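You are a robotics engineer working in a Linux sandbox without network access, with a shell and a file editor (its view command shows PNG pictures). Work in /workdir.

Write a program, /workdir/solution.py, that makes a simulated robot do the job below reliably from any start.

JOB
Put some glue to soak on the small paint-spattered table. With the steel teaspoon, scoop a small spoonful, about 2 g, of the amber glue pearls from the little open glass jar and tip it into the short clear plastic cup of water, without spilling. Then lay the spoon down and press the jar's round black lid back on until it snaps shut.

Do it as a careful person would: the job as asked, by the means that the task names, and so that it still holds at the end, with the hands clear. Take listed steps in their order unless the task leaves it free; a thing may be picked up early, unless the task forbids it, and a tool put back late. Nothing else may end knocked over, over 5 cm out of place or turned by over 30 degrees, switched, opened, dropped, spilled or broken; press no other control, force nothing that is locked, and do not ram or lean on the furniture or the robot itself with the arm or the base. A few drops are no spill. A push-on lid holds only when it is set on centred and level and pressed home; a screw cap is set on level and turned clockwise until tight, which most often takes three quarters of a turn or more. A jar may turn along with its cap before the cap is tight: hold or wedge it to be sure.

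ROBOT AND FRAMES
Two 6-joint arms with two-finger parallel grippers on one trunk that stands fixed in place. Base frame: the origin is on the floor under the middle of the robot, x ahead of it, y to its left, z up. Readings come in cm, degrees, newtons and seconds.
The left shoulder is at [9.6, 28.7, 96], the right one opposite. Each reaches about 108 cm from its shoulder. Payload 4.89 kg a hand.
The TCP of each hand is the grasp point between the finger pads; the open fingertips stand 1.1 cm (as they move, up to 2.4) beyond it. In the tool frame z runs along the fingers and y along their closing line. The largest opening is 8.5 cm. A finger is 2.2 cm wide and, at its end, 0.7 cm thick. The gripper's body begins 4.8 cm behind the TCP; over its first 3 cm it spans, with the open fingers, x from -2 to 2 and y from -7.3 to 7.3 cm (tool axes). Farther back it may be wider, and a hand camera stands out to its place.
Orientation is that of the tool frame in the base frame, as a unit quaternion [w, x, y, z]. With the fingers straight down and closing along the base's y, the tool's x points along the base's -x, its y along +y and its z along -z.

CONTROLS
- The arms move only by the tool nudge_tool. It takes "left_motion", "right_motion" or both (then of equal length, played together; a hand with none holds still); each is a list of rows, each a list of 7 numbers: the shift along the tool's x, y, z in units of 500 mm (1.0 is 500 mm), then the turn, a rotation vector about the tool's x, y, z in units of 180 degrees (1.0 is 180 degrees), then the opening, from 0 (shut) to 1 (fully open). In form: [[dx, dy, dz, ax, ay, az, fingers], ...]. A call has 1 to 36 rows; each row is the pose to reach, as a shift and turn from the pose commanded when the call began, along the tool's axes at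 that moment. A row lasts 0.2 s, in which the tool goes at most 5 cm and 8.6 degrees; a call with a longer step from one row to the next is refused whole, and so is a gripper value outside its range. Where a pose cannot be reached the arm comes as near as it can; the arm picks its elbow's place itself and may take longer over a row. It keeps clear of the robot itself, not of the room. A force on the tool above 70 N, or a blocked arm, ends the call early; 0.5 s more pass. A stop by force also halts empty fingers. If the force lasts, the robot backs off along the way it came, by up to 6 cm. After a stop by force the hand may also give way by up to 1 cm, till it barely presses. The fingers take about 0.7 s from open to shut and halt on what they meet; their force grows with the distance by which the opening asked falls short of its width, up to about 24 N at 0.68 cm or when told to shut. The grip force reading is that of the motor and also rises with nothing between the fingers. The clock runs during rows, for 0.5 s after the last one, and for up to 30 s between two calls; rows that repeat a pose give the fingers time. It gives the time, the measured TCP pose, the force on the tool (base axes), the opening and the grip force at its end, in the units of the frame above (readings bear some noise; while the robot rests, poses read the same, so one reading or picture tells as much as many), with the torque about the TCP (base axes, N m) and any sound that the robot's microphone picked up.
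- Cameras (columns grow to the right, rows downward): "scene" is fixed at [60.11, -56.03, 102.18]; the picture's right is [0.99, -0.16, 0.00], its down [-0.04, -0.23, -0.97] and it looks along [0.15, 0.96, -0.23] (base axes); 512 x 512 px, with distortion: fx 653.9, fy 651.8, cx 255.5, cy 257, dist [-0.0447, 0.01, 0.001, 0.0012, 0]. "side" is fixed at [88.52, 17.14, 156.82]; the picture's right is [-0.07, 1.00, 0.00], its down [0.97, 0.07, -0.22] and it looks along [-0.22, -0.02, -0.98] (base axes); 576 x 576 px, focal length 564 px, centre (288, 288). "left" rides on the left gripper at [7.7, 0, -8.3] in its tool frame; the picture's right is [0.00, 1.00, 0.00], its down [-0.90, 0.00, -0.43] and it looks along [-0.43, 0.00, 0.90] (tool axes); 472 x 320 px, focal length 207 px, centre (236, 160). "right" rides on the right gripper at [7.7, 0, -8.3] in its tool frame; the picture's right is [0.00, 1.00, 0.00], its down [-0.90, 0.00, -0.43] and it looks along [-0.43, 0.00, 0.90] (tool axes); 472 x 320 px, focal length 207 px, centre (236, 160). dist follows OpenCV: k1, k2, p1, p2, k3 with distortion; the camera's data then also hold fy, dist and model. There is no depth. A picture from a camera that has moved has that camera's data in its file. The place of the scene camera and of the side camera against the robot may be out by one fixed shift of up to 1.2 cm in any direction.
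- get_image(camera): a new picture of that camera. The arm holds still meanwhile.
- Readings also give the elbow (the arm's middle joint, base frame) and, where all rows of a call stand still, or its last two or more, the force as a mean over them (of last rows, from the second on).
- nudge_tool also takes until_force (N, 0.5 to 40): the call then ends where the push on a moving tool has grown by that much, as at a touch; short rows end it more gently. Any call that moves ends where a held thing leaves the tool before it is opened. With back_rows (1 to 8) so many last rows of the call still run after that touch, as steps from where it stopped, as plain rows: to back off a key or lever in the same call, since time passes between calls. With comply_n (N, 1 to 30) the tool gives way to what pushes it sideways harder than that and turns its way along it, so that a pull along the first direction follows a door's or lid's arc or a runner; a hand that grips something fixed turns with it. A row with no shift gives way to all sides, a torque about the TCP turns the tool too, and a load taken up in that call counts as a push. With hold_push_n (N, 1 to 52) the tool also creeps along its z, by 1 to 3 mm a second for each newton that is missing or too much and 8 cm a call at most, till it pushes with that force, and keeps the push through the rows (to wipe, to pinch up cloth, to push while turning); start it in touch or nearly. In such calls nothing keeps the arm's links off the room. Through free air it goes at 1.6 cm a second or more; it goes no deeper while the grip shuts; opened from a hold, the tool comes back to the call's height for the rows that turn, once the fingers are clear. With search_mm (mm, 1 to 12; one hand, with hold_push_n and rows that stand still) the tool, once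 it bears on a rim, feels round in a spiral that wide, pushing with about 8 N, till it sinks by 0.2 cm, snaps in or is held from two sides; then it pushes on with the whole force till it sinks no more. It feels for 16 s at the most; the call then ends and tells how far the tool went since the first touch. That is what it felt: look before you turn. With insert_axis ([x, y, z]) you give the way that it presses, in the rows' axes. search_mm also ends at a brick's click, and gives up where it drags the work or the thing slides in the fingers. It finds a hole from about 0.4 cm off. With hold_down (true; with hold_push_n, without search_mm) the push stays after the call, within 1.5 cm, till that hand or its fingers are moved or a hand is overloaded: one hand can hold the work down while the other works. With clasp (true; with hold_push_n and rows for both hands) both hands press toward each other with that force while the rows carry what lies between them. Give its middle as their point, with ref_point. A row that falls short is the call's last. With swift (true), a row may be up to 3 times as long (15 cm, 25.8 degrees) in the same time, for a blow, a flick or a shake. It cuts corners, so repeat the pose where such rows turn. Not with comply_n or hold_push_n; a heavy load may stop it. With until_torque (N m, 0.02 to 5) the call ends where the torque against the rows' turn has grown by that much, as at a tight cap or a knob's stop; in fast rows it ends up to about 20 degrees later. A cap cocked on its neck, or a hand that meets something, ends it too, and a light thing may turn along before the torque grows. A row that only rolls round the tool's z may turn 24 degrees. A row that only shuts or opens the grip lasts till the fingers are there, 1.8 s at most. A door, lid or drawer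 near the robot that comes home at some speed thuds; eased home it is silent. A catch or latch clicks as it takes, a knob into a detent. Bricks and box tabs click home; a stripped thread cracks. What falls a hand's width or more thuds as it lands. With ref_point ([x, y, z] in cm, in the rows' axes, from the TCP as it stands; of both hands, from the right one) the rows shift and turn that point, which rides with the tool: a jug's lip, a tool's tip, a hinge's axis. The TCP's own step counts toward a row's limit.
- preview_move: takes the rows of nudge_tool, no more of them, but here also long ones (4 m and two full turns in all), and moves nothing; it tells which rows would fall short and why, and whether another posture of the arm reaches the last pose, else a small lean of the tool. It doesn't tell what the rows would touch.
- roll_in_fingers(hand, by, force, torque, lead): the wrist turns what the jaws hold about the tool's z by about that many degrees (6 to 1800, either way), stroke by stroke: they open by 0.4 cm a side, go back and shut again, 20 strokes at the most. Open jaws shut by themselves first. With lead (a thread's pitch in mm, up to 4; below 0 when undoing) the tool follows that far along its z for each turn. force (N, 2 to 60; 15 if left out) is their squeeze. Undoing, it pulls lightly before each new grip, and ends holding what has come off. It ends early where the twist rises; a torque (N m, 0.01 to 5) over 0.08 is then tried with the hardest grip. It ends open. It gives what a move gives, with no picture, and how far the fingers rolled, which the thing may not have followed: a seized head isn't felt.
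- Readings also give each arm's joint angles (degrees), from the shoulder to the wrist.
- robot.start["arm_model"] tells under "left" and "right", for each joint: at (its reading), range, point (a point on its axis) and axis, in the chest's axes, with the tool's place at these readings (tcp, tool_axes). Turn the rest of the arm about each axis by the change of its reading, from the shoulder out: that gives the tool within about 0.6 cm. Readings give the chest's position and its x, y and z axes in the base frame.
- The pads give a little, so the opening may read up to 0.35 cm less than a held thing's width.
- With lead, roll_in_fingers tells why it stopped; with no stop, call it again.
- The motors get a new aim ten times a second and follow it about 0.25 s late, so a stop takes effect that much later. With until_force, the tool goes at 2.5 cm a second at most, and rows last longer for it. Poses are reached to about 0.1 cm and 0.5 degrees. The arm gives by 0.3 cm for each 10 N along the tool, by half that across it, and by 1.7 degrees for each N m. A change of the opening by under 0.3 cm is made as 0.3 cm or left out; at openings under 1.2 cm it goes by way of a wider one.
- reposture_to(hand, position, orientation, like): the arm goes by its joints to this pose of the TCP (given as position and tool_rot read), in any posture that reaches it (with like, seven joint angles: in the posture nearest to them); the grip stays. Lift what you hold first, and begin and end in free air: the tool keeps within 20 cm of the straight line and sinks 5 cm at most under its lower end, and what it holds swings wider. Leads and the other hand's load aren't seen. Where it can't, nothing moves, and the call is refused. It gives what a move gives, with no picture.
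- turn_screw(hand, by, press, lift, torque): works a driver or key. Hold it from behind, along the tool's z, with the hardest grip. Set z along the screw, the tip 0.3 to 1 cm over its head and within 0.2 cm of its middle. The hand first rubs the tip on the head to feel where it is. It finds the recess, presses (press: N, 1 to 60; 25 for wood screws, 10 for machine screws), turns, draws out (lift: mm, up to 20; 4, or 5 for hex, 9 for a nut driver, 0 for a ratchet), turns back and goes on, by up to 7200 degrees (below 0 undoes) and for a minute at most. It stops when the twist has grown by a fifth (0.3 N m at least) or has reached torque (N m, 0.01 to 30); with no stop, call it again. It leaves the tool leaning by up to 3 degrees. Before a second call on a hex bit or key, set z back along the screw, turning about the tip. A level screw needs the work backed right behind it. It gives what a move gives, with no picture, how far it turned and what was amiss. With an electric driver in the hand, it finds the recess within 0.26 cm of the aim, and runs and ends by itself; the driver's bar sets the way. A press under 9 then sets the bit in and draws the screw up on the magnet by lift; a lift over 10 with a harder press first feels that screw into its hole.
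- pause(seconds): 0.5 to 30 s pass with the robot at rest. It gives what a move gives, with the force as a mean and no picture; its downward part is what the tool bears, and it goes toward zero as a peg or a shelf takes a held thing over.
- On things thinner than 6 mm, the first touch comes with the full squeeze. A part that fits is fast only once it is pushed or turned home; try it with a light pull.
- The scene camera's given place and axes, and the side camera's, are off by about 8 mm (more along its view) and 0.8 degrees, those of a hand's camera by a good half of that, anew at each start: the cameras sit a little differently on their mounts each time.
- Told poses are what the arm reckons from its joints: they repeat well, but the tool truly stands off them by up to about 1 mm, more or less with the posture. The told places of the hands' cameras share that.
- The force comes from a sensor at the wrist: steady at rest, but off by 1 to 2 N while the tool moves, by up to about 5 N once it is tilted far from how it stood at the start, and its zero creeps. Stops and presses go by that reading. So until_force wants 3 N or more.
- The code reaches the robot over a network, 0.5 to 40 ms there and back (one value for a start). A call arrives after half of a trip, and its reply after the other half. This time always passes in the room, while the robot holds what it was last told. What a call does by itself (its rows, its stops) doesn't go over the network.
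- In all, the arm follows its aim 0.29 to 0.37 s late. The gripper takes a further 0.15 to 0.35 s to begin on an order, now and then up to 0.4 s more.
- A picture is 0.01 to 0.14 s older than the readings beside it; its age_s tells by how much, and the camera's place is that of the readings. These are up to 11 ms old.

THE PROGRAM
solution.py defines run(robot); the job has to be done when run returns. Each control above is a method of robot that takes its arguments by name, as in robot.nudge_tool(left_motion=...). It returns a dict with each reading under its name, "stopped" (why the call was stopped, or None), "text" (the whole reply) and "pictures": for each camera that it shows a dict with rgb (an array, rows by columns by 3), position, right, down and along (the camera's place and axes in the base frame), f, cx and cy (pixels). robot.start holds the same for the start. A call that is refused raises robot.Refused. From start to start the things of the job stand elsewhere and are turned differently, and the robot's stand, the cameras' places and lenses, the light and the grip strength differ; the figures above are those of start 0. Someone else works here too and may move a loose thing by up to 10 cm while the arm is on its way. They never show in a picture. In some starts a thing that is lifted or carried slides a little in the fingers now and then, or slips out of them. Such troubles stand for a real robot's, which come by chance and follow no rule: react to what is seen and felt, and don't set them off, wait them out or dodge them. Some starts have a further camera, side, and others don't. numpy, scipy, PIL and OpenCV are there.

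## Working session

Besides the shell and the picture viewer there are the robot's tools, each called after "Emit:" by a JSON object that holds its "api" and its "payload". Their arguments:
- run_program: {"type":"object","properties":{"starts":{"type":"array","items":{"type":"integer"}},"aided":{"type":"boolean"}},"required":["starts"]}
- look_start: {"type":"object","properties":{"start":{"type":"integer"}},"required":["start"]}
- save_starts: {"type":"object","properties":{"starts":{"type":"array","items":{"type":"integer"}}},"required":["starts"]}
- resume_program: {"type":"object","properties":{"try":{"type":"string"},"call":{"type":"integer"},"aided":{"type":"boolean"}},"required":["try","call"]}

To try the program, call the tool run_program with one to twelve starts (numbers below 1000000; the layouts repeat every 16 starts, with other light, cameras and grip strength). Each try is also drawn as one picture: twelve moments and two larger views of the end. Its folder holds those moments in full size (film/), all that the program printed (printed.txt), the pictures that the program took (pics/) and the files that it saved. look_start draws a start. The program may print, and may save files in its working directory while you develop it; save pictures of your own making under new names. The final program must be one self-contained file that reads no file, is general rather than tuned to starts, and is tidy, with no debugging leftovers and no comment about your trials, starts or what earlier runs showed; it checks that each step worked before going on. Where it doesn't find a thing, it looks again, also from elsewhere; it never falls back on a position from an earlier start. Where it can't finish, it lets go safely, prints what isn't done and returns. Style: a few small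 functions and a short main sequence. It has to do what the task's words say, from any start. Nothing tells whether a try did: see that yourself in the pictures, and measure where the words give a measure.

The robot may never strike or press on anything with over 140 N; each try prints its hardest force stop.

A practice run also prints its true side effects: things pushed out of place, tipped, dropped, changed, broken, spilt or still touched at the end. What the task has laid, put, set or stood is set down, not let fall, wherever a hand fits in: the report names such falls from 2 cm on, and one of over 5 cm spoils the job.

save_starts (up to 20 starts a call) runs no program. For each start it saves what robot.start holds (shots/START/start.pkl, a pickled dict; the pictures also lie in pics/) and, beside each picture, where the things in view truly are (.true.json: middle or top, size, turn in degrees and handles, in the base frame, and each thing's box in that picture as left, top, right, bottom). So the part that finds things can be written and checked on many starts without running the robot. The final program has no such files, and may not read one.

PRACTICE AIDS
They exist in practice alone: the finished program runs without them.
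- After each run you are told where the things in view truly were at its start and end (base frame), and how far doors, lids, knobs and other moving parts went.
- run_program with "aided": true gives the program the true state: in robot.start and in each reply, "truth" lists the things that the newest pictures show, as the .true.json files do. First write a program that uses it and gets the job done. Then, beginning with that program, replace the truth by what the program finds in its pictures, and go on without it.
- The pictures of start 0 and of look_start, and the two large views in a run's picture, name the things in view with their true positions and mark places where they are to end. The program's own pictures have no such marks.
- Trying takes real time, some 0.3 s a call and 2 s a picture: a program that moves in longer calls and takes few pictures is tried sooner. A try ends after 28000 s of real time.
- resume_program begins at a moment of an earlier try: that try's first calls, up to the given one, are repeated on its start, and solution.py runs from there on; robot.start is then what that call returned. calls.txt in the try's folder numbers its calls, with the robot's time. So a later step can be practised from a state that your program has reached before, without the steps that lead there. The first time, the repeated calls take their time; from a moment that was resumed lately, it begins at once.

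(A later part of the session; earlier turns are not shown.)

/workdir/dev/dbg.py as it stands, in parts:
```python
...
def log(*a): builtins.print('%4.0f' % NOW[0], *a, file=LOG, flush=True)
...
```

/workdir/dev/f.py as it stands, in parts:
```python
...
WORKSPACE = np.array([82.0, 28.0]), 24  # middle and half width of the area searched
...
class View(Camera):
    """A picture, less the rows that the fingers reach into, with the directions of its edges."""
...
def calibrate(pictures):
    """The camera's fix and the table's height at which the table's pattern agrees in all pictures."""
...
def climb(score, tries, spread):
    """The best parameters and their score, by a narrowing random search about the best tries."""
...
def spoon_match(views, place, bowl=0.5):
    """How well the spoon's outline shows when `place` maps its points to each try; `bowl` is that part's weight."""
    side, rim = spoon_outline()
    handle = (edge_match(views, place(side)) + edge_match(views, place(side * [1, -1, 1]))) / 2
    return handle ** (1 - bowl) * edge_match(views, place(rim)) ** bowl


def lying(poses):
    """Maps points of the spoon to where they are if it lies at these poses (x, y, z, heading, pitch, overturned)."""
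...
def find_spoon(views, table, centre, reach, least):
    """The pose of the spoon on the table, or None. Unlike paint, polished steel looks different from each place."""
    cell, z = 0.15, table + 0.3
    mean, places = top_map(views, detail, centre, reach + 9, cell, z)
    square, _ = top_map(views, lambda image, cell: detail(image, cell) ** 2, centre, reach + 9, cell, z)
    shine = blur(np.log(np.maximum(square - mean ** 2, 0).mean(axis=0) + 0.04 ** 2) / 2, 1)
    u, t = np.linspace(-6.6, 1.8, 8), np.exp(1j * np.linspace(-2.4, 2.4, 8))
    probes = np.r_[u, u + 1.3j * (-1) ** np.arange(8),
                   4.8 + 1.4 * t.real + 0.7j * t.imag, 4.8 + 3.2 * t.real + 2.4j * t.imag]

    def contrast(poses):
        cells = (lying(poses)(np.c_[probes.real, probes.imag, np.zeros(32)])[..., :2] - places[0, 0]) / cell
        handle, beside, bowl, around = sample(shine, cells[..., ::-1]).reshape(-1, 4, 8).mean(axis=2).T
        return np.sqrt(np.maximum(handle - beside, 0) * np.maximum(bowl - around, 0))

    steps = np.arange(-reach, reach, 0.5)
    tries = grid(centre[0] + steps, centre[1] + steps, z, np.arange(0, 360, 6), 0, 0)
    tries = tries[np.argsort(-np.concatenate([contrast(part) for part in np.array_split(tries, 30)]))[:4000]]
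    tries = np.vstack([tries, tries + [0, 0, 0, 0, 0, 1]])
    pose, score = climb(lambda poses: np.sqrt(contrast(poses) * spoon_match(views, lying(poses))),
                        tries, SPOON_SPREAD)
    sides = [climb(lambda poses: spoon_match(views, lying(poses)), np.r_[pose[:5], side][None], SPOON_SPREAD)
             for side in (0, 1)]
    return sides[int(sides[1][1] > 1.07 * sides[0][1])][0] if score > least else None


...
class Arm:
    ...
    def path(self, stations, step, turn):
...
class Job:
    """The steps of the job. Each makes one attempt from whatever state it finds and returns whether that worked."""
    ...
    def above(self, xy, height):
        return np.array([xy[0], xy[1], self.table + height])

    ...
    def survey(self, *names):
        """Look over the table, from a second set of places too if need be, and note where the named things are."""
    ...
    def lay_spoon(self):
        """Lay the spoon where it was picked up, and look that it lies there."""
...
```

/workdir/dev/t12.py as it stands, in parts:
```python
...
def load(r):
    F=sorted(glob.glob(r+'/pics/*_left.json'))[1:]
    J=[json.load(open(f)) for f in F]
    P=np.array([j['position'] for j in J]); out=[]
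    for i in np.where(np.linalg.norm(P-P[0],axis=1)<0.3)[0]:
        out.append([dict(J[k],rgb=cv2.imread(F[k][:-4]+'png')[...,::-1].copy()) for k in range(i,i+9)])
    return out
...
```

```bash
cd /workdir && cat > dev/t18.py <<'E'
import sys,pickle,glob,json; sys.path.insert(0,'dev')
import f
from f import *
from multiprocessing import Pool
from t12 import load
def job(r):
    S=load(r); fix,table=calibrate(S[0]); res=[]
    for n,s in enumerate(S):
        if len(s)<9: continue
        views=[View(p,fix) for p in s]
        pose=find_spoon(views,table,*WORKSPACE,least=0.55)
        if pose is None: continue
        out=[]
        for spread,bowl in (([.3,.3,0,3,0,0],.5),([.3,.3,.15,3,0,0],.5),([.3,.3,.15,3,1.5,0],.5),([.3,.3,.15,3,1.5,0],.25)):
            a=[climb(lambda p: spoon_match(views,lying(p),bowl),np.r_[pose[:5],side][None],spread) for side in (0,1)]
            out.append('%.2f/%.2f=%.2f'%(a[1][1],a[0][1],a[1][1]/a[0][1]))
        res.append('%s %d %s %s dz %.2f %.2f p %.1f %.1f'%(r[5:],n,pose[5],' | '.join(out),a[0][0][2]-pose[2],a[1][0][2]-pose[2],a[0][0][4],a[1][0][4]))
    return '\n'.join(res)
if __name__=='__main__':
    with Pool(2) as p:
        for t in p.imap(job,sys.argv[1:]): print(t,flush=True)
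E
time python dev/t18.py runs/045_start96 runs/044_start87 runs/047_start80 runs/050_start4 runs/051_start13 runs/051_start14 runs/051_start9 runs/044_start96 runs/044_start89 runs/050_start7
```

```text
045_start96 0 0.0 0.55/0.65=0.85 | 0.65/0.65=1.00 | 0.65/0.65=1.01 | 0.62/0.63=0.99 dz -0.08 0.42 p -0.3 0.8
045_start96 1 1.0 0.49/0.39=1.27 | 0.51/0.43=1.19 | 0.52/0.49=1.06 | 0.58/0.52=1.13 dz -0.26 -0.30 p 3.7 1.2
045_start96 2 0.0 0.49/0.54=0.92 | 0.51/0.54=0.95 | 0.52/0.54=0.95 | 0.50/0.55=0.91 dz -0.02 -0.48 p -0.9 -3.6
044_start87 0 0.0 0.64/0.98=0.65 | 0.76/0.98=0.78 | 0.85/0.98=0.87 | 0.73/0.87=0.85 dz 0.00 0.47 p 0.0 -3.8
044_start87 1 1.0 0.63/0.49=1.30 | 0.64/0.53=1.22 | 0.65/0.54=1.20 | 0.73/0.56=1.30 dz -0.32 0.18 p 1.7 1.9
044_start87 2 1.0 0.83/0.61=1.36 | 0.83/0.71=1.17 | 0.84/0.69=1.22 | 0.84/0.67=1.25 dz -0.20 0.08 p 3.4 2.0
044_start87 3 0.0 0.52/0.70=0.74 | 0.61/0.70=0.87 | 0.66/0.70=0.95 | 0.65/0.70=0.93 dz -0.02 0.09 p -0.7 -6.8
047_start80 0 0.0 0.65/0.90=0.72 | 0.74/0.90=0.82 | 0.83/0.90=0.92 | 0.73/0.82=0.89 dz -0.08 0.38 p -0.9 -4.4
047_start80 1 1.0 0.77/0.54=1.42 | 0.78/0.61=1.28 | 0.81/0.67=1.20 | 0.78/0.64=1.23 dz -0.40 -0.01 p 1.8 1.1
047_start80 2 1.0 0.51/0.31=1.66 | 0.51/0.38=1.33 | 0.54/0.43=1.24 | 0.64/0.41=1.54 dz -0.24 0.03 p 2.9 2.9
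050_start4 0 0.0 0.48/0.61=0.79 | 0.53/0.61=0.87 | 0.57/0.61=0.94 | 0.57/0.63=0.91 dz -0.07 0.09 p -0.7 2.0
050_start4 1 0.0 0.47/0.51=0.92 | 0.50/0.58=0.86 | 0.55/0.58=0.94 | 0.49/0.53=0.92 dz -0.28 0.06 p -0.1 -4.4
051_start13 0 0.0 0.67/0.94=0.72 | 0.79/0.95=0.84 | 0.79/0.94=0.84 | 0.73/0.93=0.78 dz -0.12 0.48 p 0.0 -0.5
051_start13 2 1.0 0.58/0.52=1.12 | 0.58/0.52=1.12 | 0.60/0.53=1.13 | 0.74/0.70=1.05 dz -0.32 -0.27 p 3.3 -3.2
051_start13 3 1.0 0.58/0.53=1.10 | 0.59/0.55=1.07 | 0.59/0.59=1.01 | 0.68/0.75=0.91 dz -0.32 0.00 p 1.8 0.0
051_start13 4 1.0 0.59/0.53=1.10 | 0.59/0.55=1.08 | 0.59/0.55=1.08 | 0.69/0.77=0.89 dz -0.45 -0.29 p 1.9 -1.5
051_start13 5 1.0 0.57/0.53=1.08 | 0.57/0.55=1.03 | 0.57/0.58=0.99 | 0.67/0.77=0.86 dz -0.32 -0.11 p 2.6 -2.4
051_start13 6 0.0 0.56/0.54=1.03 | 0.58/0.55=1.05 | 0.59/0.58=1.02 | 0.71/0.77=0.91 dz 0.01 0.04 p -2.8 -9.0
051_start14 0 0.0 0.55/0.65=0.86 | 0.59/0.65=0.90 | 0.59/0.65=0.90 | 0.57/0.64=0.89 dz 0.24 0.15 p 1.0 1.1
051_start14 1 0.0 0.63/0.74=0.85 | 0.63/0.75=0.84 | 0.64/0.75=0.85 | 0.61/0.74=0.82 dz -0.12 0.24 p -1.5 -0.3
051_start14 2 0.0 0.56/0.64=0.87 | 0.57/0.65=0.88 | 0.59/0.65=0.91 | 0.53/0.62=0.85 dz -0.19 0.10 p -0.7 -0.9
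051_start14 3 0.0 0.55/0.66=0.83 | 0.58/0.66=0.88 | 0.61/0.66=0.92 | 0.54/0.61=0.89 dz -0.16 0.37 p -1.2 1.1
051_start9 0 0.0 0.50/0.83=0.60 | 0.62/0.83=0.74 | 0.69/0.85=0.81 | 0.66/0.90=0.74 dz -0.10 -0.51 p -0.5 -7.1
051_start9 1 0.0 0.60/0.91=0.65 | 0.67/0.91=0.73 | 0.70/0.91=0.76 | 0.73/0.95=0.76 dz 0.03 -0.45 p -0.6 -6.4
051_start9 2 0.0 0.57/0.91=0.63 | 0.65/0.91=0.71 | 0.72/0.92=0.78 | 0.66/0.96=0.68 dz -0.06 0.44 p -1.4 -2.2
044_start96 0 0.0 0.57/0.67=0.85 | 0.65/0.67=0.98 | 0.66/0.67=0.98 | 0.62/0.66=0.94 dz -0.09 0.34 p -1.1 1.0
044_start96 1 0.0 0.38/0.49=0.76 | 0.43/0.51=0.85 | 0.43/0.51=0.84 | 0.45/0.56=0.82 dz -0.29 0.39 p -0.4 -2.4
044_start96 2 0.0 0.51/0.55=0.92 | 0.54/0.59=0.91 | 0.56/0.60=0.93 | 0.56/0.57=0.99 dz 0.40 -0.14 p 0.7 -4.1
044_start96 3 0.0 0.59/0.63=0.95 | 0.64/0.64=1.01 | 0.64/0.64=1.00 | 0.60/0.61=0.99 dz -0.19 0.33 p 1.9 -0.4
044_start89 0 0.0 0.46/0.70=0.66 | 0.56/0.71=0.80 | 0.58/0.72=0.81 | 0.62/0.75=0.82 dz -0.18 -0.39 p -1.0 -9.4
044_start89 1 0.0 0.47/0.66=0.70 | 0.51/0.66=0.77 | 0.56/0.67=0.83 | 0.51/0.68=0.76 dz -0.09 0.22 p -2.3 -4.5
050_start7 0 0.0 0.67/0.90=0.75 | 0.74/0.90=0.82 | 0.81/0.90=0.90 | 0.73/0.81=0.90 dz 0.00 -0.09 p 0.0 -6.0
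050_start7 1 0.0 0.62/0.78=0.79 | 0.66/0.78=0.85 | 0.71/0.79=0.89 | 0.63/0.73=0.87 dz 0.39 -0.15 p 2.6 -4.7
real	3m35.853s
user	6m34.098s
sys	0m6.046s
```

```bash
cd /workdir && sed -i 's/sides\[1\]\[1\] > 1.07 \* sides/sides[1][1] > 1.19 * sides/' dev/f.py && grep -n "1.19" dev/f.py; python - <<'E'
import glob,json,numpy as np
for r in ('runs/045_start96','runs/044_start87'):
    F=sorted(glob.glob(r+'/pics/*_left.json'))[1:]
    J=[json.load(open(f)) for f in F]; P=np.array([j['position'] for j in J])
    print(r,[F[i].split('/')[-1] for i in np.where(np.linalg.norm(P-P[0],axis=1)<0.3)[0]], len(F))
    L=[l for l in open(r+'/calls.txt') if 'get_image' in l]
    print([L[i].strip() for i in np.where(np.linalg.norm(P-P[0],axis=1)<0.3)[0]])
E
cat > dev/e23.py <<'E'

def run(robot):
    globals()['print'] = lambda *a: (log(*a), builtins.print(*a))
    job = Job(robot); arm = job.arm
    job.survey('jar', 'cup', 'lid')
    job.bed = np.array(BED); job.hub = job.above([np.mean([BED[0]] + [p[0] for p in job.at.values()]) - 2, BED[1] - 2], 13)
    for _ in range(5):
        if job.lay_spoon(): break
E
(cat dev/f.py dev/dbg.py dev/e23.py; echo "BED=[87.3,32.7,66.3,22.3,0,0]") > solution.py
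```

```text
269:    return sides[int(sides[1][1] > 1.19 * sides[0][1])][0] if score > least else None
runs/045_start96 ['003_left.json', '055_left.json', '248_left.json'] 109
['3 4.3 s get_image', '44 87.2 s get_image', '212 367.4 s get_image']
runs/044_start87 ['003_left.json', '049_left.json', '257_left.json', '425_left.json'] 153
['3 4.8 s get_image', '39 81.8 s get_image', '223 380.3 s get_image', '381 631.3 s get_image']
```

Emit:
{"api": "resume_program", "payload": {"try": "045_start96", "call": 44, "aided": true}}

```text
start 96: the program ran to its end; ended at 534 s after 266 calls; force stops 0; side effects: none; picture: runs/052_start96/film.png
truly, at the start (base frame, cm): teaspoon middle [87.2, 32.5, 67.1], turned 25.0 degrees; glue pearls jar middle [77.7, 21.0, 68.5], turned -48.0 degrees; plastic water cup middle [78.0, 11.0, 69.9], turned -90.0 degrees; coppered lily slat middle [52.5, 65.9, 97.9], turned 0.0 degrees; water lily slat middle [44.5, 65.9, 97.9], turned 0.0 degrees; square-headed lily slat middle [60.6, 65.9, 98.2], turned 0.0 degrees; laurel slat middle [36.8, 65.8, 97.6], turned 0.0 degrees; pale lily slat middle [69.1, 65.9, 98.1], turned 0.0 degrees; grape slat middle [77.9, 65.9, 98.0], turned 0.0 degrees; paint rag middle [78.3, 45.6, 67.9], its own corners [[70.0, 44.1, 65.7], [83.7, 41.1, 66.4], [86.0, 46.0, 66.4], [73.0, 49.4, 66.1]], 36% lying open
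truly, at the end (base frame, cm): teaspoon middle [87.1, 32.5, 67.1], turned 22.0 degrees; glue pearls jar middle [77.7, 21.0, 68.5], turned -48.0 degrees; plastic water cup middle [78.0, 11.0, 69.9], turned -90.0 degrees; plastic palette middle [89.6, 37.3, 66.2], turned -91.0 degrees; paint rag middle [78.3, 45.7, 67.9], its own corners [[70.0, 44.2, 65.8], [83.7, 41.5, 66.4], [86.0, 46.0, 66.4], [73.0, 49.4, 66.1]], 35% lying open; glue pearls lid middle [93.0, 19.0, 66.6], turned -90.0 degrees; rinsing mug middle [86.0, 52.4, 69.6], turned 135.0 degrees; fine brush middle [100.9, 17.7, 66.2], turned 94.0 degrees; fine brush middle [108.0, 37.3, 84.9], turned 77.0 degrees; dark blue pot lid middle [109.6, 33.3, 73.6], turned -92.0 degrees; green earth pot lid middle [109.6, 25.6, 73.6], turned -88.0 degrees; fine brush middle [102.8, 15.4, 66.4], turned 87.0 degrees; dark blue paint pot middle [109.6, 33.3, 70.6], turned -92.0 degrees; green earth paint pot middle [109.6, 25.6, 70.6], turned -88.0 degrees; picture card middle [108.8, 41.8, 84.5], turned -90.0 degrees; wicker basket middle [109.2, 41.1, 79.2], turned -88.0 degrees
```

```bash
cd /workdir && cut -c1-160 runs/052_start96/log.txt; (cat dev/f.py dev/dbg.py dev/e23.py; echo "BED=[84.,32.2,66.3,11.6,0,0]") > solution.py
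```

```text
 109   find_round jar [77.79 20.99] [0.49]
 109   find_round cup [78.1  10.98] [1.43]
 109   find_round lid [92.93 19.2 ] [0.49]
 141   find_spoon [76.91 32.41 66.37 39.68  0.    1.  ] [0.76, 0.41, 0.52]
 155   refind_spoon [76.7  32.66 66.37 34.53  0.    1.  ] [0.67]
 157   refind_spoon [76.81 32.54 66.37 41.18  0.    1.  ] [0.71]
 172 feel -> True w1.88 [72.5 30.3 68.9] TRUE [76.8, 32.4, 67.1] yaw 40.0 tilt 177 mid [-4.38  0.13  2.72]
 182 feel -> False w0.32 [73.2 29.3 68.8] TRUE [76.9, 32.3, 67.5] yaw 33.0 tilt 86 mid [-4.51 -0.18  1.95]
 186 turn_over -> None w3.00 [73.2 29.4 71.8] TRUE [77.6, 31.3, 66.9] yaw 26.0 tilt 13 mid [-3.91 -1.47  5.43]
 190 take_spoon -> None w3.00 [82.  30.7 79. ] TRUE [77.6, 31.3, 66.9] yaw 26.0 tilt 13 mid [ 4.42  0.67 12.11]
 190 lay_spoon -> False w3.00 [82.  30.7 79. ] TRUE [77.6, 31.3, 66.9] yaw 26.0 tilt 13 mid [ 4.42  0.67 12.11]
 216   find_spoon [77.73 31.28 66.37 27.45  0.    0.  ] [0.84, 0.6, 0.56]
 230   refind_spoon [77.63 31.32 66.37 27.07  0.    0.  ] [0.66]
 231   refind_spoon [77.58 31.45 66.37 24.97  0.    0.  ] [0.66]
 238 feel -> True w0.00 [72.  28.8 68.8] TRUE [77.6, 31.2, 66.9] yaw 26.0 tilt 2 mid [5.18 0.22 3.78]
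 240 level_spoon -> None w0.00 [71.9 28.8 70.8] TRUE [77.6, 31.2, 66.9] yaw 26.0 tilt 2 mid [4.59 0.23 5.68]
 241   refind_spoon [77.74 31.15 66.37 26.59  0.    0.  ] [0.82]
 242   refind_spoon [77.76 31.15 66.37 26.92  0.    0.  ] [0.82]
 246 feel -> True w3.00 [75.9 30.1 68.5] TRUE [77.7, 31.2, 66.9] yaw 26.0 tilt 2 mid [ 1.85 -0.12  1.88]
 250 grip spoon -> True w0.76 [75.9 30.2 68.7] TRUE [77.7, 31.1, 66.9] yaw 29.0 tilt 15 mid [ 1.75 -0.03  2.07]
 262 take_spoon -> True w0.76 [82.  30.7 79.1] TRUE [80.2, 30.5, 77.0] yaw -176.0 tilt 17 mid [ 1.82 -0.14  2.09]
 274   find_grip [-0.    8.81  1.04] [1.34]
 274   grams_in_bowl 0.0 
 280 feel -> True w0.29 [85.3 31.9 68.9] TRUE [87.1, 32.9, 67.5] yaw 32.0 tilt 91 mid [ 1.84 -0.22  1.68]
 287   refind_spoon None [0.31]
 294 lay_spoon -> False w3.00 [82.  30.7 79.1] TRUE [86.7, 33.6, 67.1] yaw 45.0 tilt 14 mid [-4.78  2.78 11.96]
 319   find_spoon [86.92 33.68 66.37 46.75  0.    0.  ] [0.78, 0.55, 0.48]
 332   refind_spoon [86.78 33.59 66.37 45.76  0.    0.  ] [0.73]
 334   refind_spoon [86.55 33.8  66.37 42.38  0.    0.  ] [0.74]
 340 feel -> True w0.00 [82.1 29.7 69.1] TRUE [86.8, 33.4, 67.1] yaw 45.0 tilt 1 mid [5.26 0.43 3.49]
 342 level_spoon -> None w0.00 [82.  29.7 71. ] TRUE [86.8, 33.4, 67.1] yaw 45.0 tilt 1 mid [4.84 0.45 5.32]
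 343   refind_spoon [86.91 33.47 66.37 44.78  0.    0.  ] [0.72]
 345   refind_spoon [86.92 33.47 66.37 45.08  0.    0.  ] [0.99]
 349 feel -> True w3.00 [85.4 31.9 68.8] TRUE [86.8, 33.4, 67.1] yaw 45.0 tilt 1 mid [ 1.8  -0.12  1.97]
 352 grip spoon -> True w0.76 [85.4 31.9 68.9] TRUE [86.9, 33.3, 67.1] yaw 45.0 tilt 1 mid [1.79 0.04 2.1 ]
 356 SLIPPED spoon 0.0 [84.  32.  72.8]
 363 take_spoon -> None w0.00 [82.  30.7 79.1] TRUE [86.2, 32.7, 67.1] yaw 46.0 tilt 6 mid [-4.29  1.95 11.98]
 363 lay_spoon -> False w0.00 [82.  30.7 79.1] TRUE [86.2, 32.7, 67.1] yaw 46.0 tilt 6 mid [-4.29  1.95 11.98]
 387   find_spoon [86.38 32.88 66.37 45.83  0.    0.  ] [0.69, 0.48, 0.44]
 401   refind_spoon [86.27 32.81 66.37 45.71  0.    0.  ] [0.69]
 402   refind_spoon [86.27 32.74 66.37 46.    0.    0.  ] [0.86]
 409 feel -> True w0.00 [82.1 28.3 69. ] TRUE [86.1, 32.6, 68.0] yaw 47.0 tilt 14 mid [ 5.43 -0.12  2.39]
 411 level_spoon -> None w0.00 [82.  28.4 70.9] TRUE [86.2, 32.8, 67.1] yaw 46.0 tilt 6 mid [ 4.93 -0.07  5.2 ]
 412   refind_spoon [86.24 32.84 66.37 45.48  0.    0.  ] [0.6]
 414   refind_spoon [86.25 32.82 66.37 45.98  0.    0.  ] [0.85]
 418 feel -> True w3.00 [84.8 31.2 68.8] TRUE [86.2, 32.8, 67.0] yaw 46.0 tilt 6 mid [ 1.86 -0.08  2.07]
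 421 grip spoon -> True w0.76 [84.8 31.2 68.9] TRUE [86.3, 32.8, 67.1] yaw 46.0 tilt 4 mid [1.93 0.02 2.11]
 425 SLIPPED spoon 0.0 [83.3 31.2 72.8]
 432 take_spoon -> None w0.00 [82.1 30.7 79.1] TRUE [85.5, 31.3, 66.9] yaw 51.0 tilt 17 mid [-3.42  0.48 12.19]
 432 lay_spoon -> False w0.00 [82.1 30.7 79.1] TRUE [85.5, 31.3, 66.9] yaw 51.0 tilt 17 mid [-3.42  0.48 12.19]
 458   find_spoon [85.34 31.54 66.37 46.13  0.    0.  ] [0.63, 0.4, 0.41]
 473   refind_spoon [85.53 31.4  66.37 48.25  0.    0.  ] [0.5]
 474   refind_spoon [85.63 31.38 66.37 48.5   0.    0.  ] [0.69]
 481 feel -> True w0.00 [81.7 26.8 68.8] TRUE [85.4, 31.4, 66.9] yaw 51.0 tilt 3 mid [ 5.28 -0.23  3.23]
 483 level_spoon -> None w0.00 [81.6 26.8 70.8] TRUE [85.4, 31.4, 66.9] yaw 51.0 tilt 3 mid [ 4.87 -0.2   5.11]
 484   refind_spoon [85.49 31.56 66.37 49.99  0.    0.  ] [0.69]
 486   refind_spoon [85.41 31.47 66.37 50.04  0.    0.  ] [0.94]
 490 feel -> True w3.00 [84.  29.8 68.8] TRUE [85.4, 31.4, 66.9] yaw 51.0 tilt 2 mid [1.9  0.08 2.12]
 493 grip spoon -> True w0.76 [84.  29.8 68.8] TRUE [85.4, 31.4, 66.9] yaw 50.0 tilt 2 mid [1.88 0.05 2.21]
 503 take_spoon -> True w0.76 [82.1 30.7 79.1] TRUE [80.3, 30.6, 76.8] yaw -178.0 tilt 7 mid [ 1.79 -0.07  2.26]
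 515   find_grip [ 0.1  11.99 -0.51] [1.14]
 515   grams_in_bowl 0.0 
 521 feel -> True w0.76 [85.3 31.8 69.2] TRUE [87.1, 32.5, 67.1] yaw 22.0 tilt 3 mid [1.58 0.05 2.33]
 528   refind_spoon [87.23 32.49 66.3  22.37  0.    0.  ] [0.95]
 534 lay_spoon -> True w3.04 [82.  30.8 79.1] TRUE [87.1, 32.5, 67.1] yaw 22.0 tilt 5 mid [-5.15  1.61 11.96]
```

Emit:
{"api": "resume_program", "payload": {"try": "044_start87", "call": 39, "aided": true}}

```text
start 87: the program ran to its end; ended at 346 s after 155 calls; force stops 0; side effects: none; picture: runs/053_start87/film.png
truly, at the start (base frame, cm): teaspoon middle [83.9, 32.2, 67.1], turned 11.0 degrees; glue pearls jar middle [78.3, 21.8, 68.5], turned 117.0 degrees; plastic water cup middle [71.0, 10.8, 69.9], turned 34.0 degrees; coppered lily slat middle [47.4, 65.9, 97.9], turned 0.0 degrees; square-headed lily slat middle [55.6, 65.9, 98.2], turned 0.0 degrees; water lily slat middle [39.5, 65.9, 97.9], turned 0.0 degrees; pale lily slat middle [64.1, 65.9, 98.1], turned 0.0 degrees; laurel slat middle [31.8, 65.8, 97.6], turned 0.0 degrees; paint rag middle [73.3, 45.6, 67.9], its own corners [[65.0, 44.1, 65.7], [78.7, 41.1, 66.4], [81.0, 46.0, 66.4], [68.0, 49.4, 66.1]], 36% lying open; grape slat middle [72.9, 65.9, 98.0], turned 0.0 degrees; silvered olive slat middle [24.0, 65.8, 97.5], turned 0.0 degrees; rinsing mug middle [81.0, 52.4, 69.6], turned 135.0 degrees; plastic palette middle [84.3, 37.0, 66.2], turned -90.0 degrees
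truly, at the end (base frame, cm): teaspoon middle [84.2, 32.3, 67.1], turned 12.0 degrees; glue pearls jar middle [78.3, 21.8, 68.5], turned 118.0 degrees; plastic water cup middle [71.0, 10.8, 69.9], turned 34.0 degrees; plastic palette middle [85.4, 38.2, 66.2], turned -89.0 degrees; glue pearls lid middle [88.0, 19.0, 66.6], turned -90.0 degrees; paint rag middle [73.4, 45.8, 67.8], its own corners [[65.2, 43.3, 65.7], [79.2, 42.8, 66.4], [81.0, 46.0, 66.4], [68.0, 49.4, 66.1]], 34% lying open; rinsing mug middle [81.0, 52.4, 69.6], turned 135.0 degrees; fine brush middle [95.9, 17.7, 66.2], turned 94.0 degrees; fine brush middle [103.0, 37.3, 84.9], turned 77.0 degrees; dark blue pot lid middle [104.6, 33.3, 73.6], turned -92.0 degrees; green earth pot lid middle [104.6, 25.6, 73.6], turned -88.0 degrees; fine brush middle [97.8, 15.4, 66.4], turned 87.0 degrees; dark blue paint pot middle [104.6, 33.3, 70.6], turned -92.0 degrees; green earth paint pot middle [104.6, 25.6, 70.6], turned -88.0 degrees; picture card middle [103.8, 41.8, 84.5], turned -90.0 degrees; violet pot lid middle [104.6, 19.7, 73.6], turned -91.0 degrees
```

```bash
cd /workdir && cut -c1-160 runs/053_start87/log.txt
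```

```text
 105   find_round jar [78.19 21.9 ] [0.32]
 105   find_round cup [70.95 10.89] [1.36]
 105   find_round lid [87.96 19.08] [0.55]
 138   find_spoon [ 84.38  31.27  66.34 134.61   0.     1.  ] [0.74, 0.47, 0.65]
 150   refind_spoon [ 84.35  31.21  66.34 133.32   0.     1.  ] [0.71]
 151   refind_spoon [ 84.46  31.26  66.34 134.9    0.     1.  ] [0.81]
 163 feel -> True w1.84 [86.6 27.4 70. ] TRUE [84.4, 31.1, 67.2] yaw 134.0 tilt 176 mid [ 4.47 -0.2   2.47]
 171 feel -> True w0.00 [87.4 28.3 69.3] TRUE [84.7, 31.2, 66.9] yaw 143.0 tilt 166 mid [4.27 0.13 1.83]
 176 turn_over -> None w3.01 [87.4 28.3 72.2] TRUE [85.6, 32.3, 67.2] yaw 143.0 tilt 176 mid [4.74 1.56 4.49]
 180 take_spoon -> None w3.01 [78.2 30.2 79.1] TRUE [85.6, 32.3, 67.2] yaw 143.0 tilt 176 mid [-7.37  1.96 11.88]
 180 lay_spoon -> False w3.01 [78.2 30.2 79.1] TRUE [85.6, 32.3, 67.2] yaw 143.0 tilt 176 mid [-7.37  1.96 11.88]
 205   find_spoon [ 85.42  32.52  66.34 142.89   0.     1.  ] [0.8, 0.49, 0.64]
 216   refind_spoon [ 85.68  32.35  66.34 142.84   0.     1.  ] [0.8]
 217   refind_spoon [ 86.    32.25  66.34 142.66   0.     1.  ] [0.73]
 230 feel -> True w1.89 [88.6 28.8 69.4] TRUE [85.7, 32.3, 67.2] yaw 143.0 tilt 176 mid [4.69 0.14 1.85]
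 238 feel -> True w0.32 [89.4 29.7 69. ] TRUE [85.8, 32.5, 67.7] yaw 136.0 tilt 87 mid [4.67 0.06 0.64]
 243 turn_over -> None w3.01 [89.4 29.7 72. ] TRUE [86.7, 33.3, 67.1] yaw 131.0 tilt 13 mid [4.9  1.25 4.25]
 247 take_spoon -> None w3.01 [78.2 30.1 79.1] TRUE [86.7, 33.3, 67.1] yaw 131.0 tilt 13 mid [-8.58  3.06 11.98]
 247 lay_spoon -> False w3.01 [78.2 30.1 79.1] TRUE [86.7, 33.3, 67.1] yaw 131.0 tilt 13 mid [-8.58  3.06 11.98]
 272   find_spoon [ 86.68  33.48  66.34 132.47   0.     0.  ] [0.76, 0.64, 0.49]
 284   refind_spoon [ 86.65  33.46  66.34 132.66   0.     0.  ] [0.81]
 285   refind_spoon [ 86.67  33.53  66.34 132.97   0.     0.  ] [0.81]
 292 feel -> True w0.00 [90.1 29.9 69.4] TRUE [86.8, 33.5, 67.1] yaw 131.0 tilt 2 mid [5.27 0.05 1.05]
 294 level_spoon -> None w0.00 [90.1 29.9 71.4] TRUE [86.8, 33.4, 67.1] yaw 131.0 tilt 1 mid [ 5.66 -0.05  2.97]
 295   refind_spoon [ 86.79  33.54  66.34 131.62   0.     0.  ] [1.06]
 296   refind_spoon [ 86.76  33.5   66.34 131.28   0.     0.  ] [0.99]
 301 feel -> True w3.01 [88.3 31.9 68.8] TRUE [86.9, 33.5, 67.1] yaw 131.0 tilt 1 mid [2.08 0.03 1.78]
 305 grip spoon -> True w0.80 [88.2 31.8 69. ] TRUE [86.8, 33.5, 67.1] yaw 131.0 tilt 1 mid [2.14 0.01 1.92]
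 313 take_spoon -> True w0.77 [78.2 30.2 79.1] TRUE [76.1, 30.2, 77.1] yaw -179.0 tilt 5 mid [2.14 0.01 2.04]
 326   find_grip [-0.22  7.31  0.53] [1.81]
 326   grams_in_bowl 0.0 
 332 feel -> True w0.77 [81.8 31.8 69. ] TRUE [84.2, 32.3, 67.1] yaw 12.0 tilt 3 mid [ 2.11 -0.06  2.21]
 339   refind_spoon [84.28 32.28 66.3  12.63  0.    0.  ] [1.19]
 346 lay_spoon -> True w2.91 [78.2 30.1 79. ] TRUE [84.2, 32.3, 67.1] yaw 12.0 tilt 1 mid [-5.96  2.01 11.97]
```

```bash
cd /workdir && cp dev/f.py solution.py && cp dev/f.py dev/final_054.py && python -m pyflakes solution.py 2>/dev/null; sed -n '/^class Job/,/# ---- lid/p' solution.py
```

```text
class Job:
    """The steps of the job. Each makes one attempt from whatever state it finds and returns whether that worked."""

    def __init__(self, robot):
        self.arm = Arm(robot, 'left')
        self.table = None     # its height
        self.hub = None       # free air over the table, for large turns
        self.at = {}          # where the things stand, as far as known
        self.heading = {}     # the hand's heading for work at each of them
        self.grip = None      # slide, pitch and yaw of the held spoon
        self.loaded = False   # whether it may have pearls in it
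        self.tilt = 45        # the pitch from which on pearls are tipped off it
        self.bed = None       # the pose in which it was first picked up
        self.lid = None       # the hand's position, rotation and view as it gripped the lid

    def above(self, xy, height):
        return np.array([xy[0], xy[1], self.table + height])

    def go_to_hub(self, raised=0):
        """Ends with the camera toward the shoulder, from where the wrist turns equally far both ways."""
        if self.hub is None:
            return
        arm, hub = self.arm, self.hub + raised * UP
        if arm.position[2] < hub[2] - 1:
            arm.rise(hub[2] - arm.position[2])
        facing = np.angle(complex(*SHOULDER - hub[:2]), deg=True)
        arm.go((np.r_[hub[:2], arm.position[2]], arm.rotation), (hub, downward(facing)))

    def survey(self, *names):
        """Look over the table, from a second set of places too if need be, and note where the named things are."""
        pictures = []
        self.go_to_hub(raised=7)
        for lookouts in (LOOKOUTS, SECOND_LOOKOUTS):
            for *position, heading, pitch in lookouts:
                self.arm.go((np.array(position, float), downward(heading, pitch)))
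                pictures.append(self.arm.picture())
            if self.table is None:
                self.arm.fix, self.table = calibrate(pictures)
            views = [View(picture, self.arm.fix) for picture in pictures]
            for name in names:
                self.at[name] = (self.spot_spoon(views) if name == 'spoon' else
                                 find_round(views[-len(lookouts):], name, self.table, *WORKSPACE))
            names = [name for name in names if self.at[name] is None]
            if not names:
                return
        raise Unfinished('not found: ' + ', '.join(names))

    def find_things(self):
        self.survey('spoon', 'jar', 'cup', 'lid')
        self.hub = self.above([np.mean([place[0] for place in self.at.values()]) - 2, self.at['spoon'][1] - 2], 13)
        return True

    def locate(self, name, stations):
        """Look at a round thing from the stations(xy), following it until it is seen where it is expected."""
        for _ in range(5):
            views = [self.arm.look(pose) for pose in stations(self.at[name])]
            found = find_round(views, name, self.table, self.at[name], 3)
            if found is None:
                found = find_round(views, name, self.table, self.at[name], 12)
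            if found is None:
                self.survey(name)
                continue
            moved, self.at[name] = np.linalg.norm(found - self.at[name]), found
            if moved < 1:
                return found
        raise Unfinished('the %s does not stay in view' % name)

    def aim(self, name, others, footprint, gap, poses):
        """Choose the heading for work at a thing: the poses() in reach, the footprint a gap clear of the others."""
        def cost(heading):
            points = complex(*self.at[name]) + footprint * np.exp(1j * np.radians(heading))
            room = min([gap] + [np.abs(points - complex(*self.at[other])).min() for other in others])
            return abs(heading - 180) / 60 - room

        for self.heading[name] in sorted(range(100, 261, 5), key=cost):
            if self.arm.reaches(*poses()):
                return
        raise Unfinished('the %s is out of reach' % name)

    # ---- spoon

    def spot_spoon(self, views):
        """The spoon's pose on the table, or else in a vessel into which it may have fallen."""
        pose = find_spoon(views, self.table, *WORKSPACE, least=0.54 if len(views) > len(LOOKOUTS) else 0.58)
        if pose is None and self.bed is not None:
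            views = [self.arm.look((self.above(self.at[name] + step, 16), downward(180)))
                     for name in VESSELS for step in ([3, 5], [8, 0], [5, -5])]
            pose = find_leaning_spoon(views, self.table, self.at)
        return pose

    def spoon_poses(self, pose, slide=0.0):
        """Two looking poses over a spoon and the pose to grip it in. The wrist leans away from the table's back."""
        heading, pitch = pose[3:5]
        grip = pose[:3] + turned(heading, pitch).apply(SPOON_GRIP + [slide, 0, 0])
        upright = downward(heading, pitch - fresh_pitch(heading))
        leaning = Rotation.from_euler('y', -20, degrees=True) * downward(heading)
        return [(grip + leaning.apply([0, 0, -back]), leaning) for back in (10, 4.5)] + [(grip, upright)]

    def turn_to_spoon(self, pose):
        """Turn at the hub as near to the spoon's heading as the wrist can. Returns the turn that is left over."""
        self.go_to_hub()
        for offset in np.outer([0, -3, 3, -6, 6, -9, 9, -12, 12], [0, 0, 0, 1, 0, 0]):
            margins = pose + offset + np.outer([-2, 2], [0, 0, 0, 1, 0, 0])
            if all(self.arm.reaches((self.hub, downward(p[3])), *self.spoon_poses(p)) for p in margins):
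                self.arm.go((self.hub, downward(pose[3] + offset[3])))
                return offset
        raise Unfinished('the spoon is out of reach')

    def sight_spoon(self, pose, offset):
        """Look at the spoon from near and from nearer. Returns its pose, or None if it is not there."""
        for stage in (0, 1):
            found = refind_spoon(self.arm.look(self.spoon_poses(pose + offset)[stage]), pose)
            if found is None:
                self.arm.go(self.spoon_poses(pose + offset)[0])
                return None
            pose = found
        return pose

    def level_spoon(self, pose):
        """Press the end of the handle flat: a spoon that has fallen may lie aslant, and would roll in the fingers."""
        arm, rotation = self.arm, downward(pose[3], -20 * np.cos(np.radians(pose[3])))
        touch = pose[:3] + turned(pose[3]).apply([-5.5, 0, 0]) - rotation.apply([0, 0, FINGERTIP])
        arm.fingers(0)
        arm.go((touch + 2 * UP, rotation), pace=GENTLE)
        arm.feel(touch - 0.5 * UP)
        arm.rise(2, SLOW)
        arm.opening = 0.35

    def turn_over(self, pose):
        """Fingers that close aslant roll the handle onto its edge, from where the spoon sinks onto its back."""
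        arm, heading = self.arm, (pose[3] - 90) % 180 + 90
        spot, across = pose[:3] + turned(pose[3]).apply([-4.5, 0, 0]), turned(heading).apply([0, 1, 0])[:2]

        def crowding(side):
            return side * across @ [3, 1] + 3 * (np.linalg.norm(spot[:2] + 9 * side * across - self.at['jar']) < 8)

        def fingertips(height, lean):
            rotation = turned(heading, -10 * np.cos(np.radians(heading))) * Rotation.from_euler('x', 180 + lean, True)
            return spot + height * UP - rotation.apply([0, 0, FINGERTIP]), rotation

        lean, arm.opening = -30 * min((-1, 1), key=crowding), 0.22
        self.go_to_hub()
        arm.go((self.hub, downward(heading)), fingertips(8, 0), fingertips(5, lean))
        arm.feel(fingertips(0, lean)[0])
        arm.fingers(0)
        arm.go(fingertips(2.5, lean), fingertips(2.5, 0), pace=SLOW)
        arm.feel(fingertips(0, 0)[0])
        arm.fingers(0.35)
        arm.rise(3, SLOW)

    def pinch_spoon(self, pose, slide=0.0):
        """Grip the handle with the fingertips just off what it rests on."""
        arm, (grip, upright) = self.arm, self.spoon_poses(pose, slide)[2]
        arm.go((grip + 1.2 * UP, upright), pace=GENTLE)
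        arm.feel(grip - 0.8 * UP)
        if arm.position[2] < grip[2] + 0.4:
            arm.rise(0.15)
            if not arm.grip('spoon', 0, 0.55, 1.2):
                arm.fingers(0.35)
        self.grip = np.array([slide, 0, 0])
        arm.rise(1.5, SLOW)

    def nearest_vessel(self, pose):
        return min(VESSELS, key=lambda name: np.linalg.norm(self.at[name] - pose[:2]))

    def fish_out_spoon(self, pose):
        """Grip the handle outside the vessel's rim and lift it out. Pearls that it takes from the jar go back."""
        arm, name = self.arm, self.nearest_vessel(pose)
        self.pinch_spoon(pose, -0.5 if name == 'jar' else -2.8)
        arm.rise(VESSELS[name][2], GENTLE)
        arm.go((arm.position, downward(pose[3])), pace=GENTLE)
        if name == 'jar':
            self.loaded, arm.pace = True, GENTLE
            if abs(pose[3] - self.heading.get('jar', np.inf)) > 60:
                self.go_to_hub()
                self.aim_at_jar()
            self.tip_back()

    def lift_spoon(self, pose, offset):
        """Pick the spoon up off the table, after a close look. One that lies face down is only turned over."""
        pose = self.sight_spoon(pose, offset)
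        if pose is not None and pose[5]:
            self.turn_over(pose)
            return
        if pose is not None and self.bed is not None:
            self.level_spoon(pose + offset)
            pose = self.sight_spoon(pose, offset)
        if pose is not None:
            self.bed = pose + offset if self.bed is None else self.bed
            self.pinch_spoon(pose + offset)
            self.arm.go(*self.spoon_poses(pose + offset)[1::-1], pace=GENTLE)

    def take_spoon(self):
        """Pick the spoon up from wherever it is. Only a grip taken on the table is fit for scooping."""
        if self.arm.holding:
            return True
        self.arm.opening, self.arm.pace, self.loaded = 0.35, BRISK, False
        if 'spoon' not in self.at:
            self.survey('spoon')
        pose = self.at.pop('spoon')
        offset = self.turn_to_spoon(pose)
        if pose[4]:
            self.arm.go(*self.spoon_poses(pose + offset, -2)[:2])
            self.fish_out_spoon(pose + offset)
        else:
            self.lift_spoon(pose, offset)
        self.go_to_hub()
        return self.arm.holding and not pose[4]

    def see_held_spoon(self):
        """Measure how the spoon sits in the fingers. Returns the grams in its bowl, or None if it is not seen there."""
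        arm = self.arm
        for _ in range(3):
            if arm.width < 0.36:    # gone, or rolled onto its edge
                break
            view, change = arm.sway_look()
            grip = find_grip(view, change, arm.position, arm.rotation)
            if grip is not None and arm.width >= 0.36:
                self.grip = grip
                return grams_in_bowl(view, spoon_in_hand(arm.position, arm.rotation, grip[None]))
        return None

    def spoon_sits_well(self):
        """Whether the spoon sits in the fingers much as it does when freshly gripped."""
        fresh = fresh_pitch(self.bed[3])
        return self.see_held_spoon() is not None and abs(self.grip[0]) < 0.8 and abs(self.grip[1] - fresh) < 10

    def tip_poses(self, name, path):
        """TCP poses that lead the tip of the held spoon along a path over a vessel. The hand never leans backward."""
        path = [(ahead, height, max(pitch, self.grip[1])) for ahead, height, pitch in path]
        heading, from_tip = self.heading[name], SPOON_GRIP + [self.grip[0], 0, 0] - SPOON_TIP
        tool = Rotation.from_euler('YZ', self.grip[1:], degrees=True).inv() * downward(0)
        return [(self.above(self.at[name], height) + turned(heading).apply([ahead, 0, 0])
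                 + turned(heading, pitch).apply(from_tip), turned(heading, pitch) * tool)
                for ahead, height, pitch in path]

    def lead_tip(self, name, path, pace=GENTLE):
        if self.arm.holding:
            self.arm.go(*self.tip_poses(name, path), pace=pace, until_slip=True)
            if self.arm.fell_short:
                raise Unfinished('the %s is out of reach' % name)

    def aim_at_jar(self):
        self.aim('jar', ['cup'], np.arange(-13, 17), 9, lambda: self.tip_poses('jar', [FARTHEST] + DIP + SWEEP))

    def scoop(self):
        """One stroke through the pearls; what is too much is tipped back, a little at a time. Returns the grams."""
        arm = self.arm
        self.locate('cup', lambda xy: [(self.above(xy + [3, 7], 18), downward(180))])
        self.locate('jar', lambda xy: [(self.above(xy + [4, side], 15), downward(180)) for side in (-7, 7)])
        self.aim_at_jar()
        self.lead_tip('jar', [CARRY], BRISK)
        if not self.spoon_sits_well():
            return 0
        self.loaded, arm.pace = True, GENTLE
        self.lead_tip('jar', [CARRY, CHECK, ENTER] + DIP[:-1])
        self.lead_tip('jar', DIP[-1:] + SWEEP, SLOW)
        for pitch in range(self.tilt, 60):
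            self.lead_tip('jar', [(0.5, 4.5, pitch)], (1.0, 1.5))
            self.lead_tip('jar', [ENTER, CHECK])
            grams = self.see_held_spoon() or 0
            if grams < DOSE + LEEWAY:
                break
            self.lead_tip('jar', [ENTER])
        self.tilt = min(self.tilt, pitch - 2)
        self.lead_tip('jar', [CARRY])
        return grams

    def pour(self):
        """Tip the spoon over the cup until it is seen empty, provided that it arrives there with the whole dose."""
        self.aim('cup', [], np.zeros(1), 0, lambda: self.tip_poses('cup', [FARTHEST] + POUR + WITHDRAW))
        self.locate('cup', lambda xy: self.tip_poses('cup', [CARRY]))
        grams = self.see_held_spoon()
        if not self.arm.holding:    # a spoon that fell into the cup took its load along
            self.survey('spoon')
            return self.at['spoon'][4] > 0 and self.nearest_vessel(self.at['spoon']) == 'cup'
        if grams is None or abs(grams - DOSE) > 1.5 * LEEWAY:
            return False
        for _ in range(3):
            self.lead_tip('cup', POUR, (0.7, 3.0))
            self.lead_tip('cup', WITHDRAW)
            if (self.see_held_spoon() or 0) < 0.1:
                self.loaded, self.arm.pace = False, BRISK
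                print('About %.1f g of pearls tipped into the cup.' % grams)
                return True
        raise Unfinished('pearls cling to the spoon')

    def tip_back(self):
        """Return to the jar whatever the spoon may hold."""
        if self.loaded:
            self.lead_tip('jar', TIP_BACK)
            self.loaded, self.arm.pace = False, BRISK

    def spoon_glue(self):
        """After a failed attempt the pearls go back into the jar, and a spoon that has slid is laid down to regrip."""
        grams = self.scoop() if self.take_spoon() else 0
        if abs(grams - DOSE) < LEEWAY and self.pour():
            return True
        self.tip_back()
        if self.arm.holding and not (grams > 0.2 and self.spoon_sits_well()):
            self.lay_spoon()
        return False

    def lay_spoon(self):
        """Lay the spoon where it was picked up, and look that it lies there."""
        arm = self.arm
        self.take_spoon()
        if not arm.holding:
            return False
        self.go_to_hub()
        high, low, (rest, upright) = self.spoon_poses(self.bed)
        arm.go((self.hub, downward(self.bed[3])), high)
        self.see_held_spoon()
        arm.go(low, (rest + 2.2 * UP, upright), pace=GENTLE)
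        set_down = arm.holding and arm.feel(rest - UP, force=5)
        arm.fingers(0.35)
        arm.rise(1.5, SLOW)
        slid = np.r_[turned(self.bed[3]).apply([self.grip[0], 0, 0]), 0, 0, 0]
        found = refind_spoon(arm.look(low, high, pace=GENTLE), self.bed - slid)
        self.go_to_hub()
        return set_down and found is not None

    # ---- lid
```

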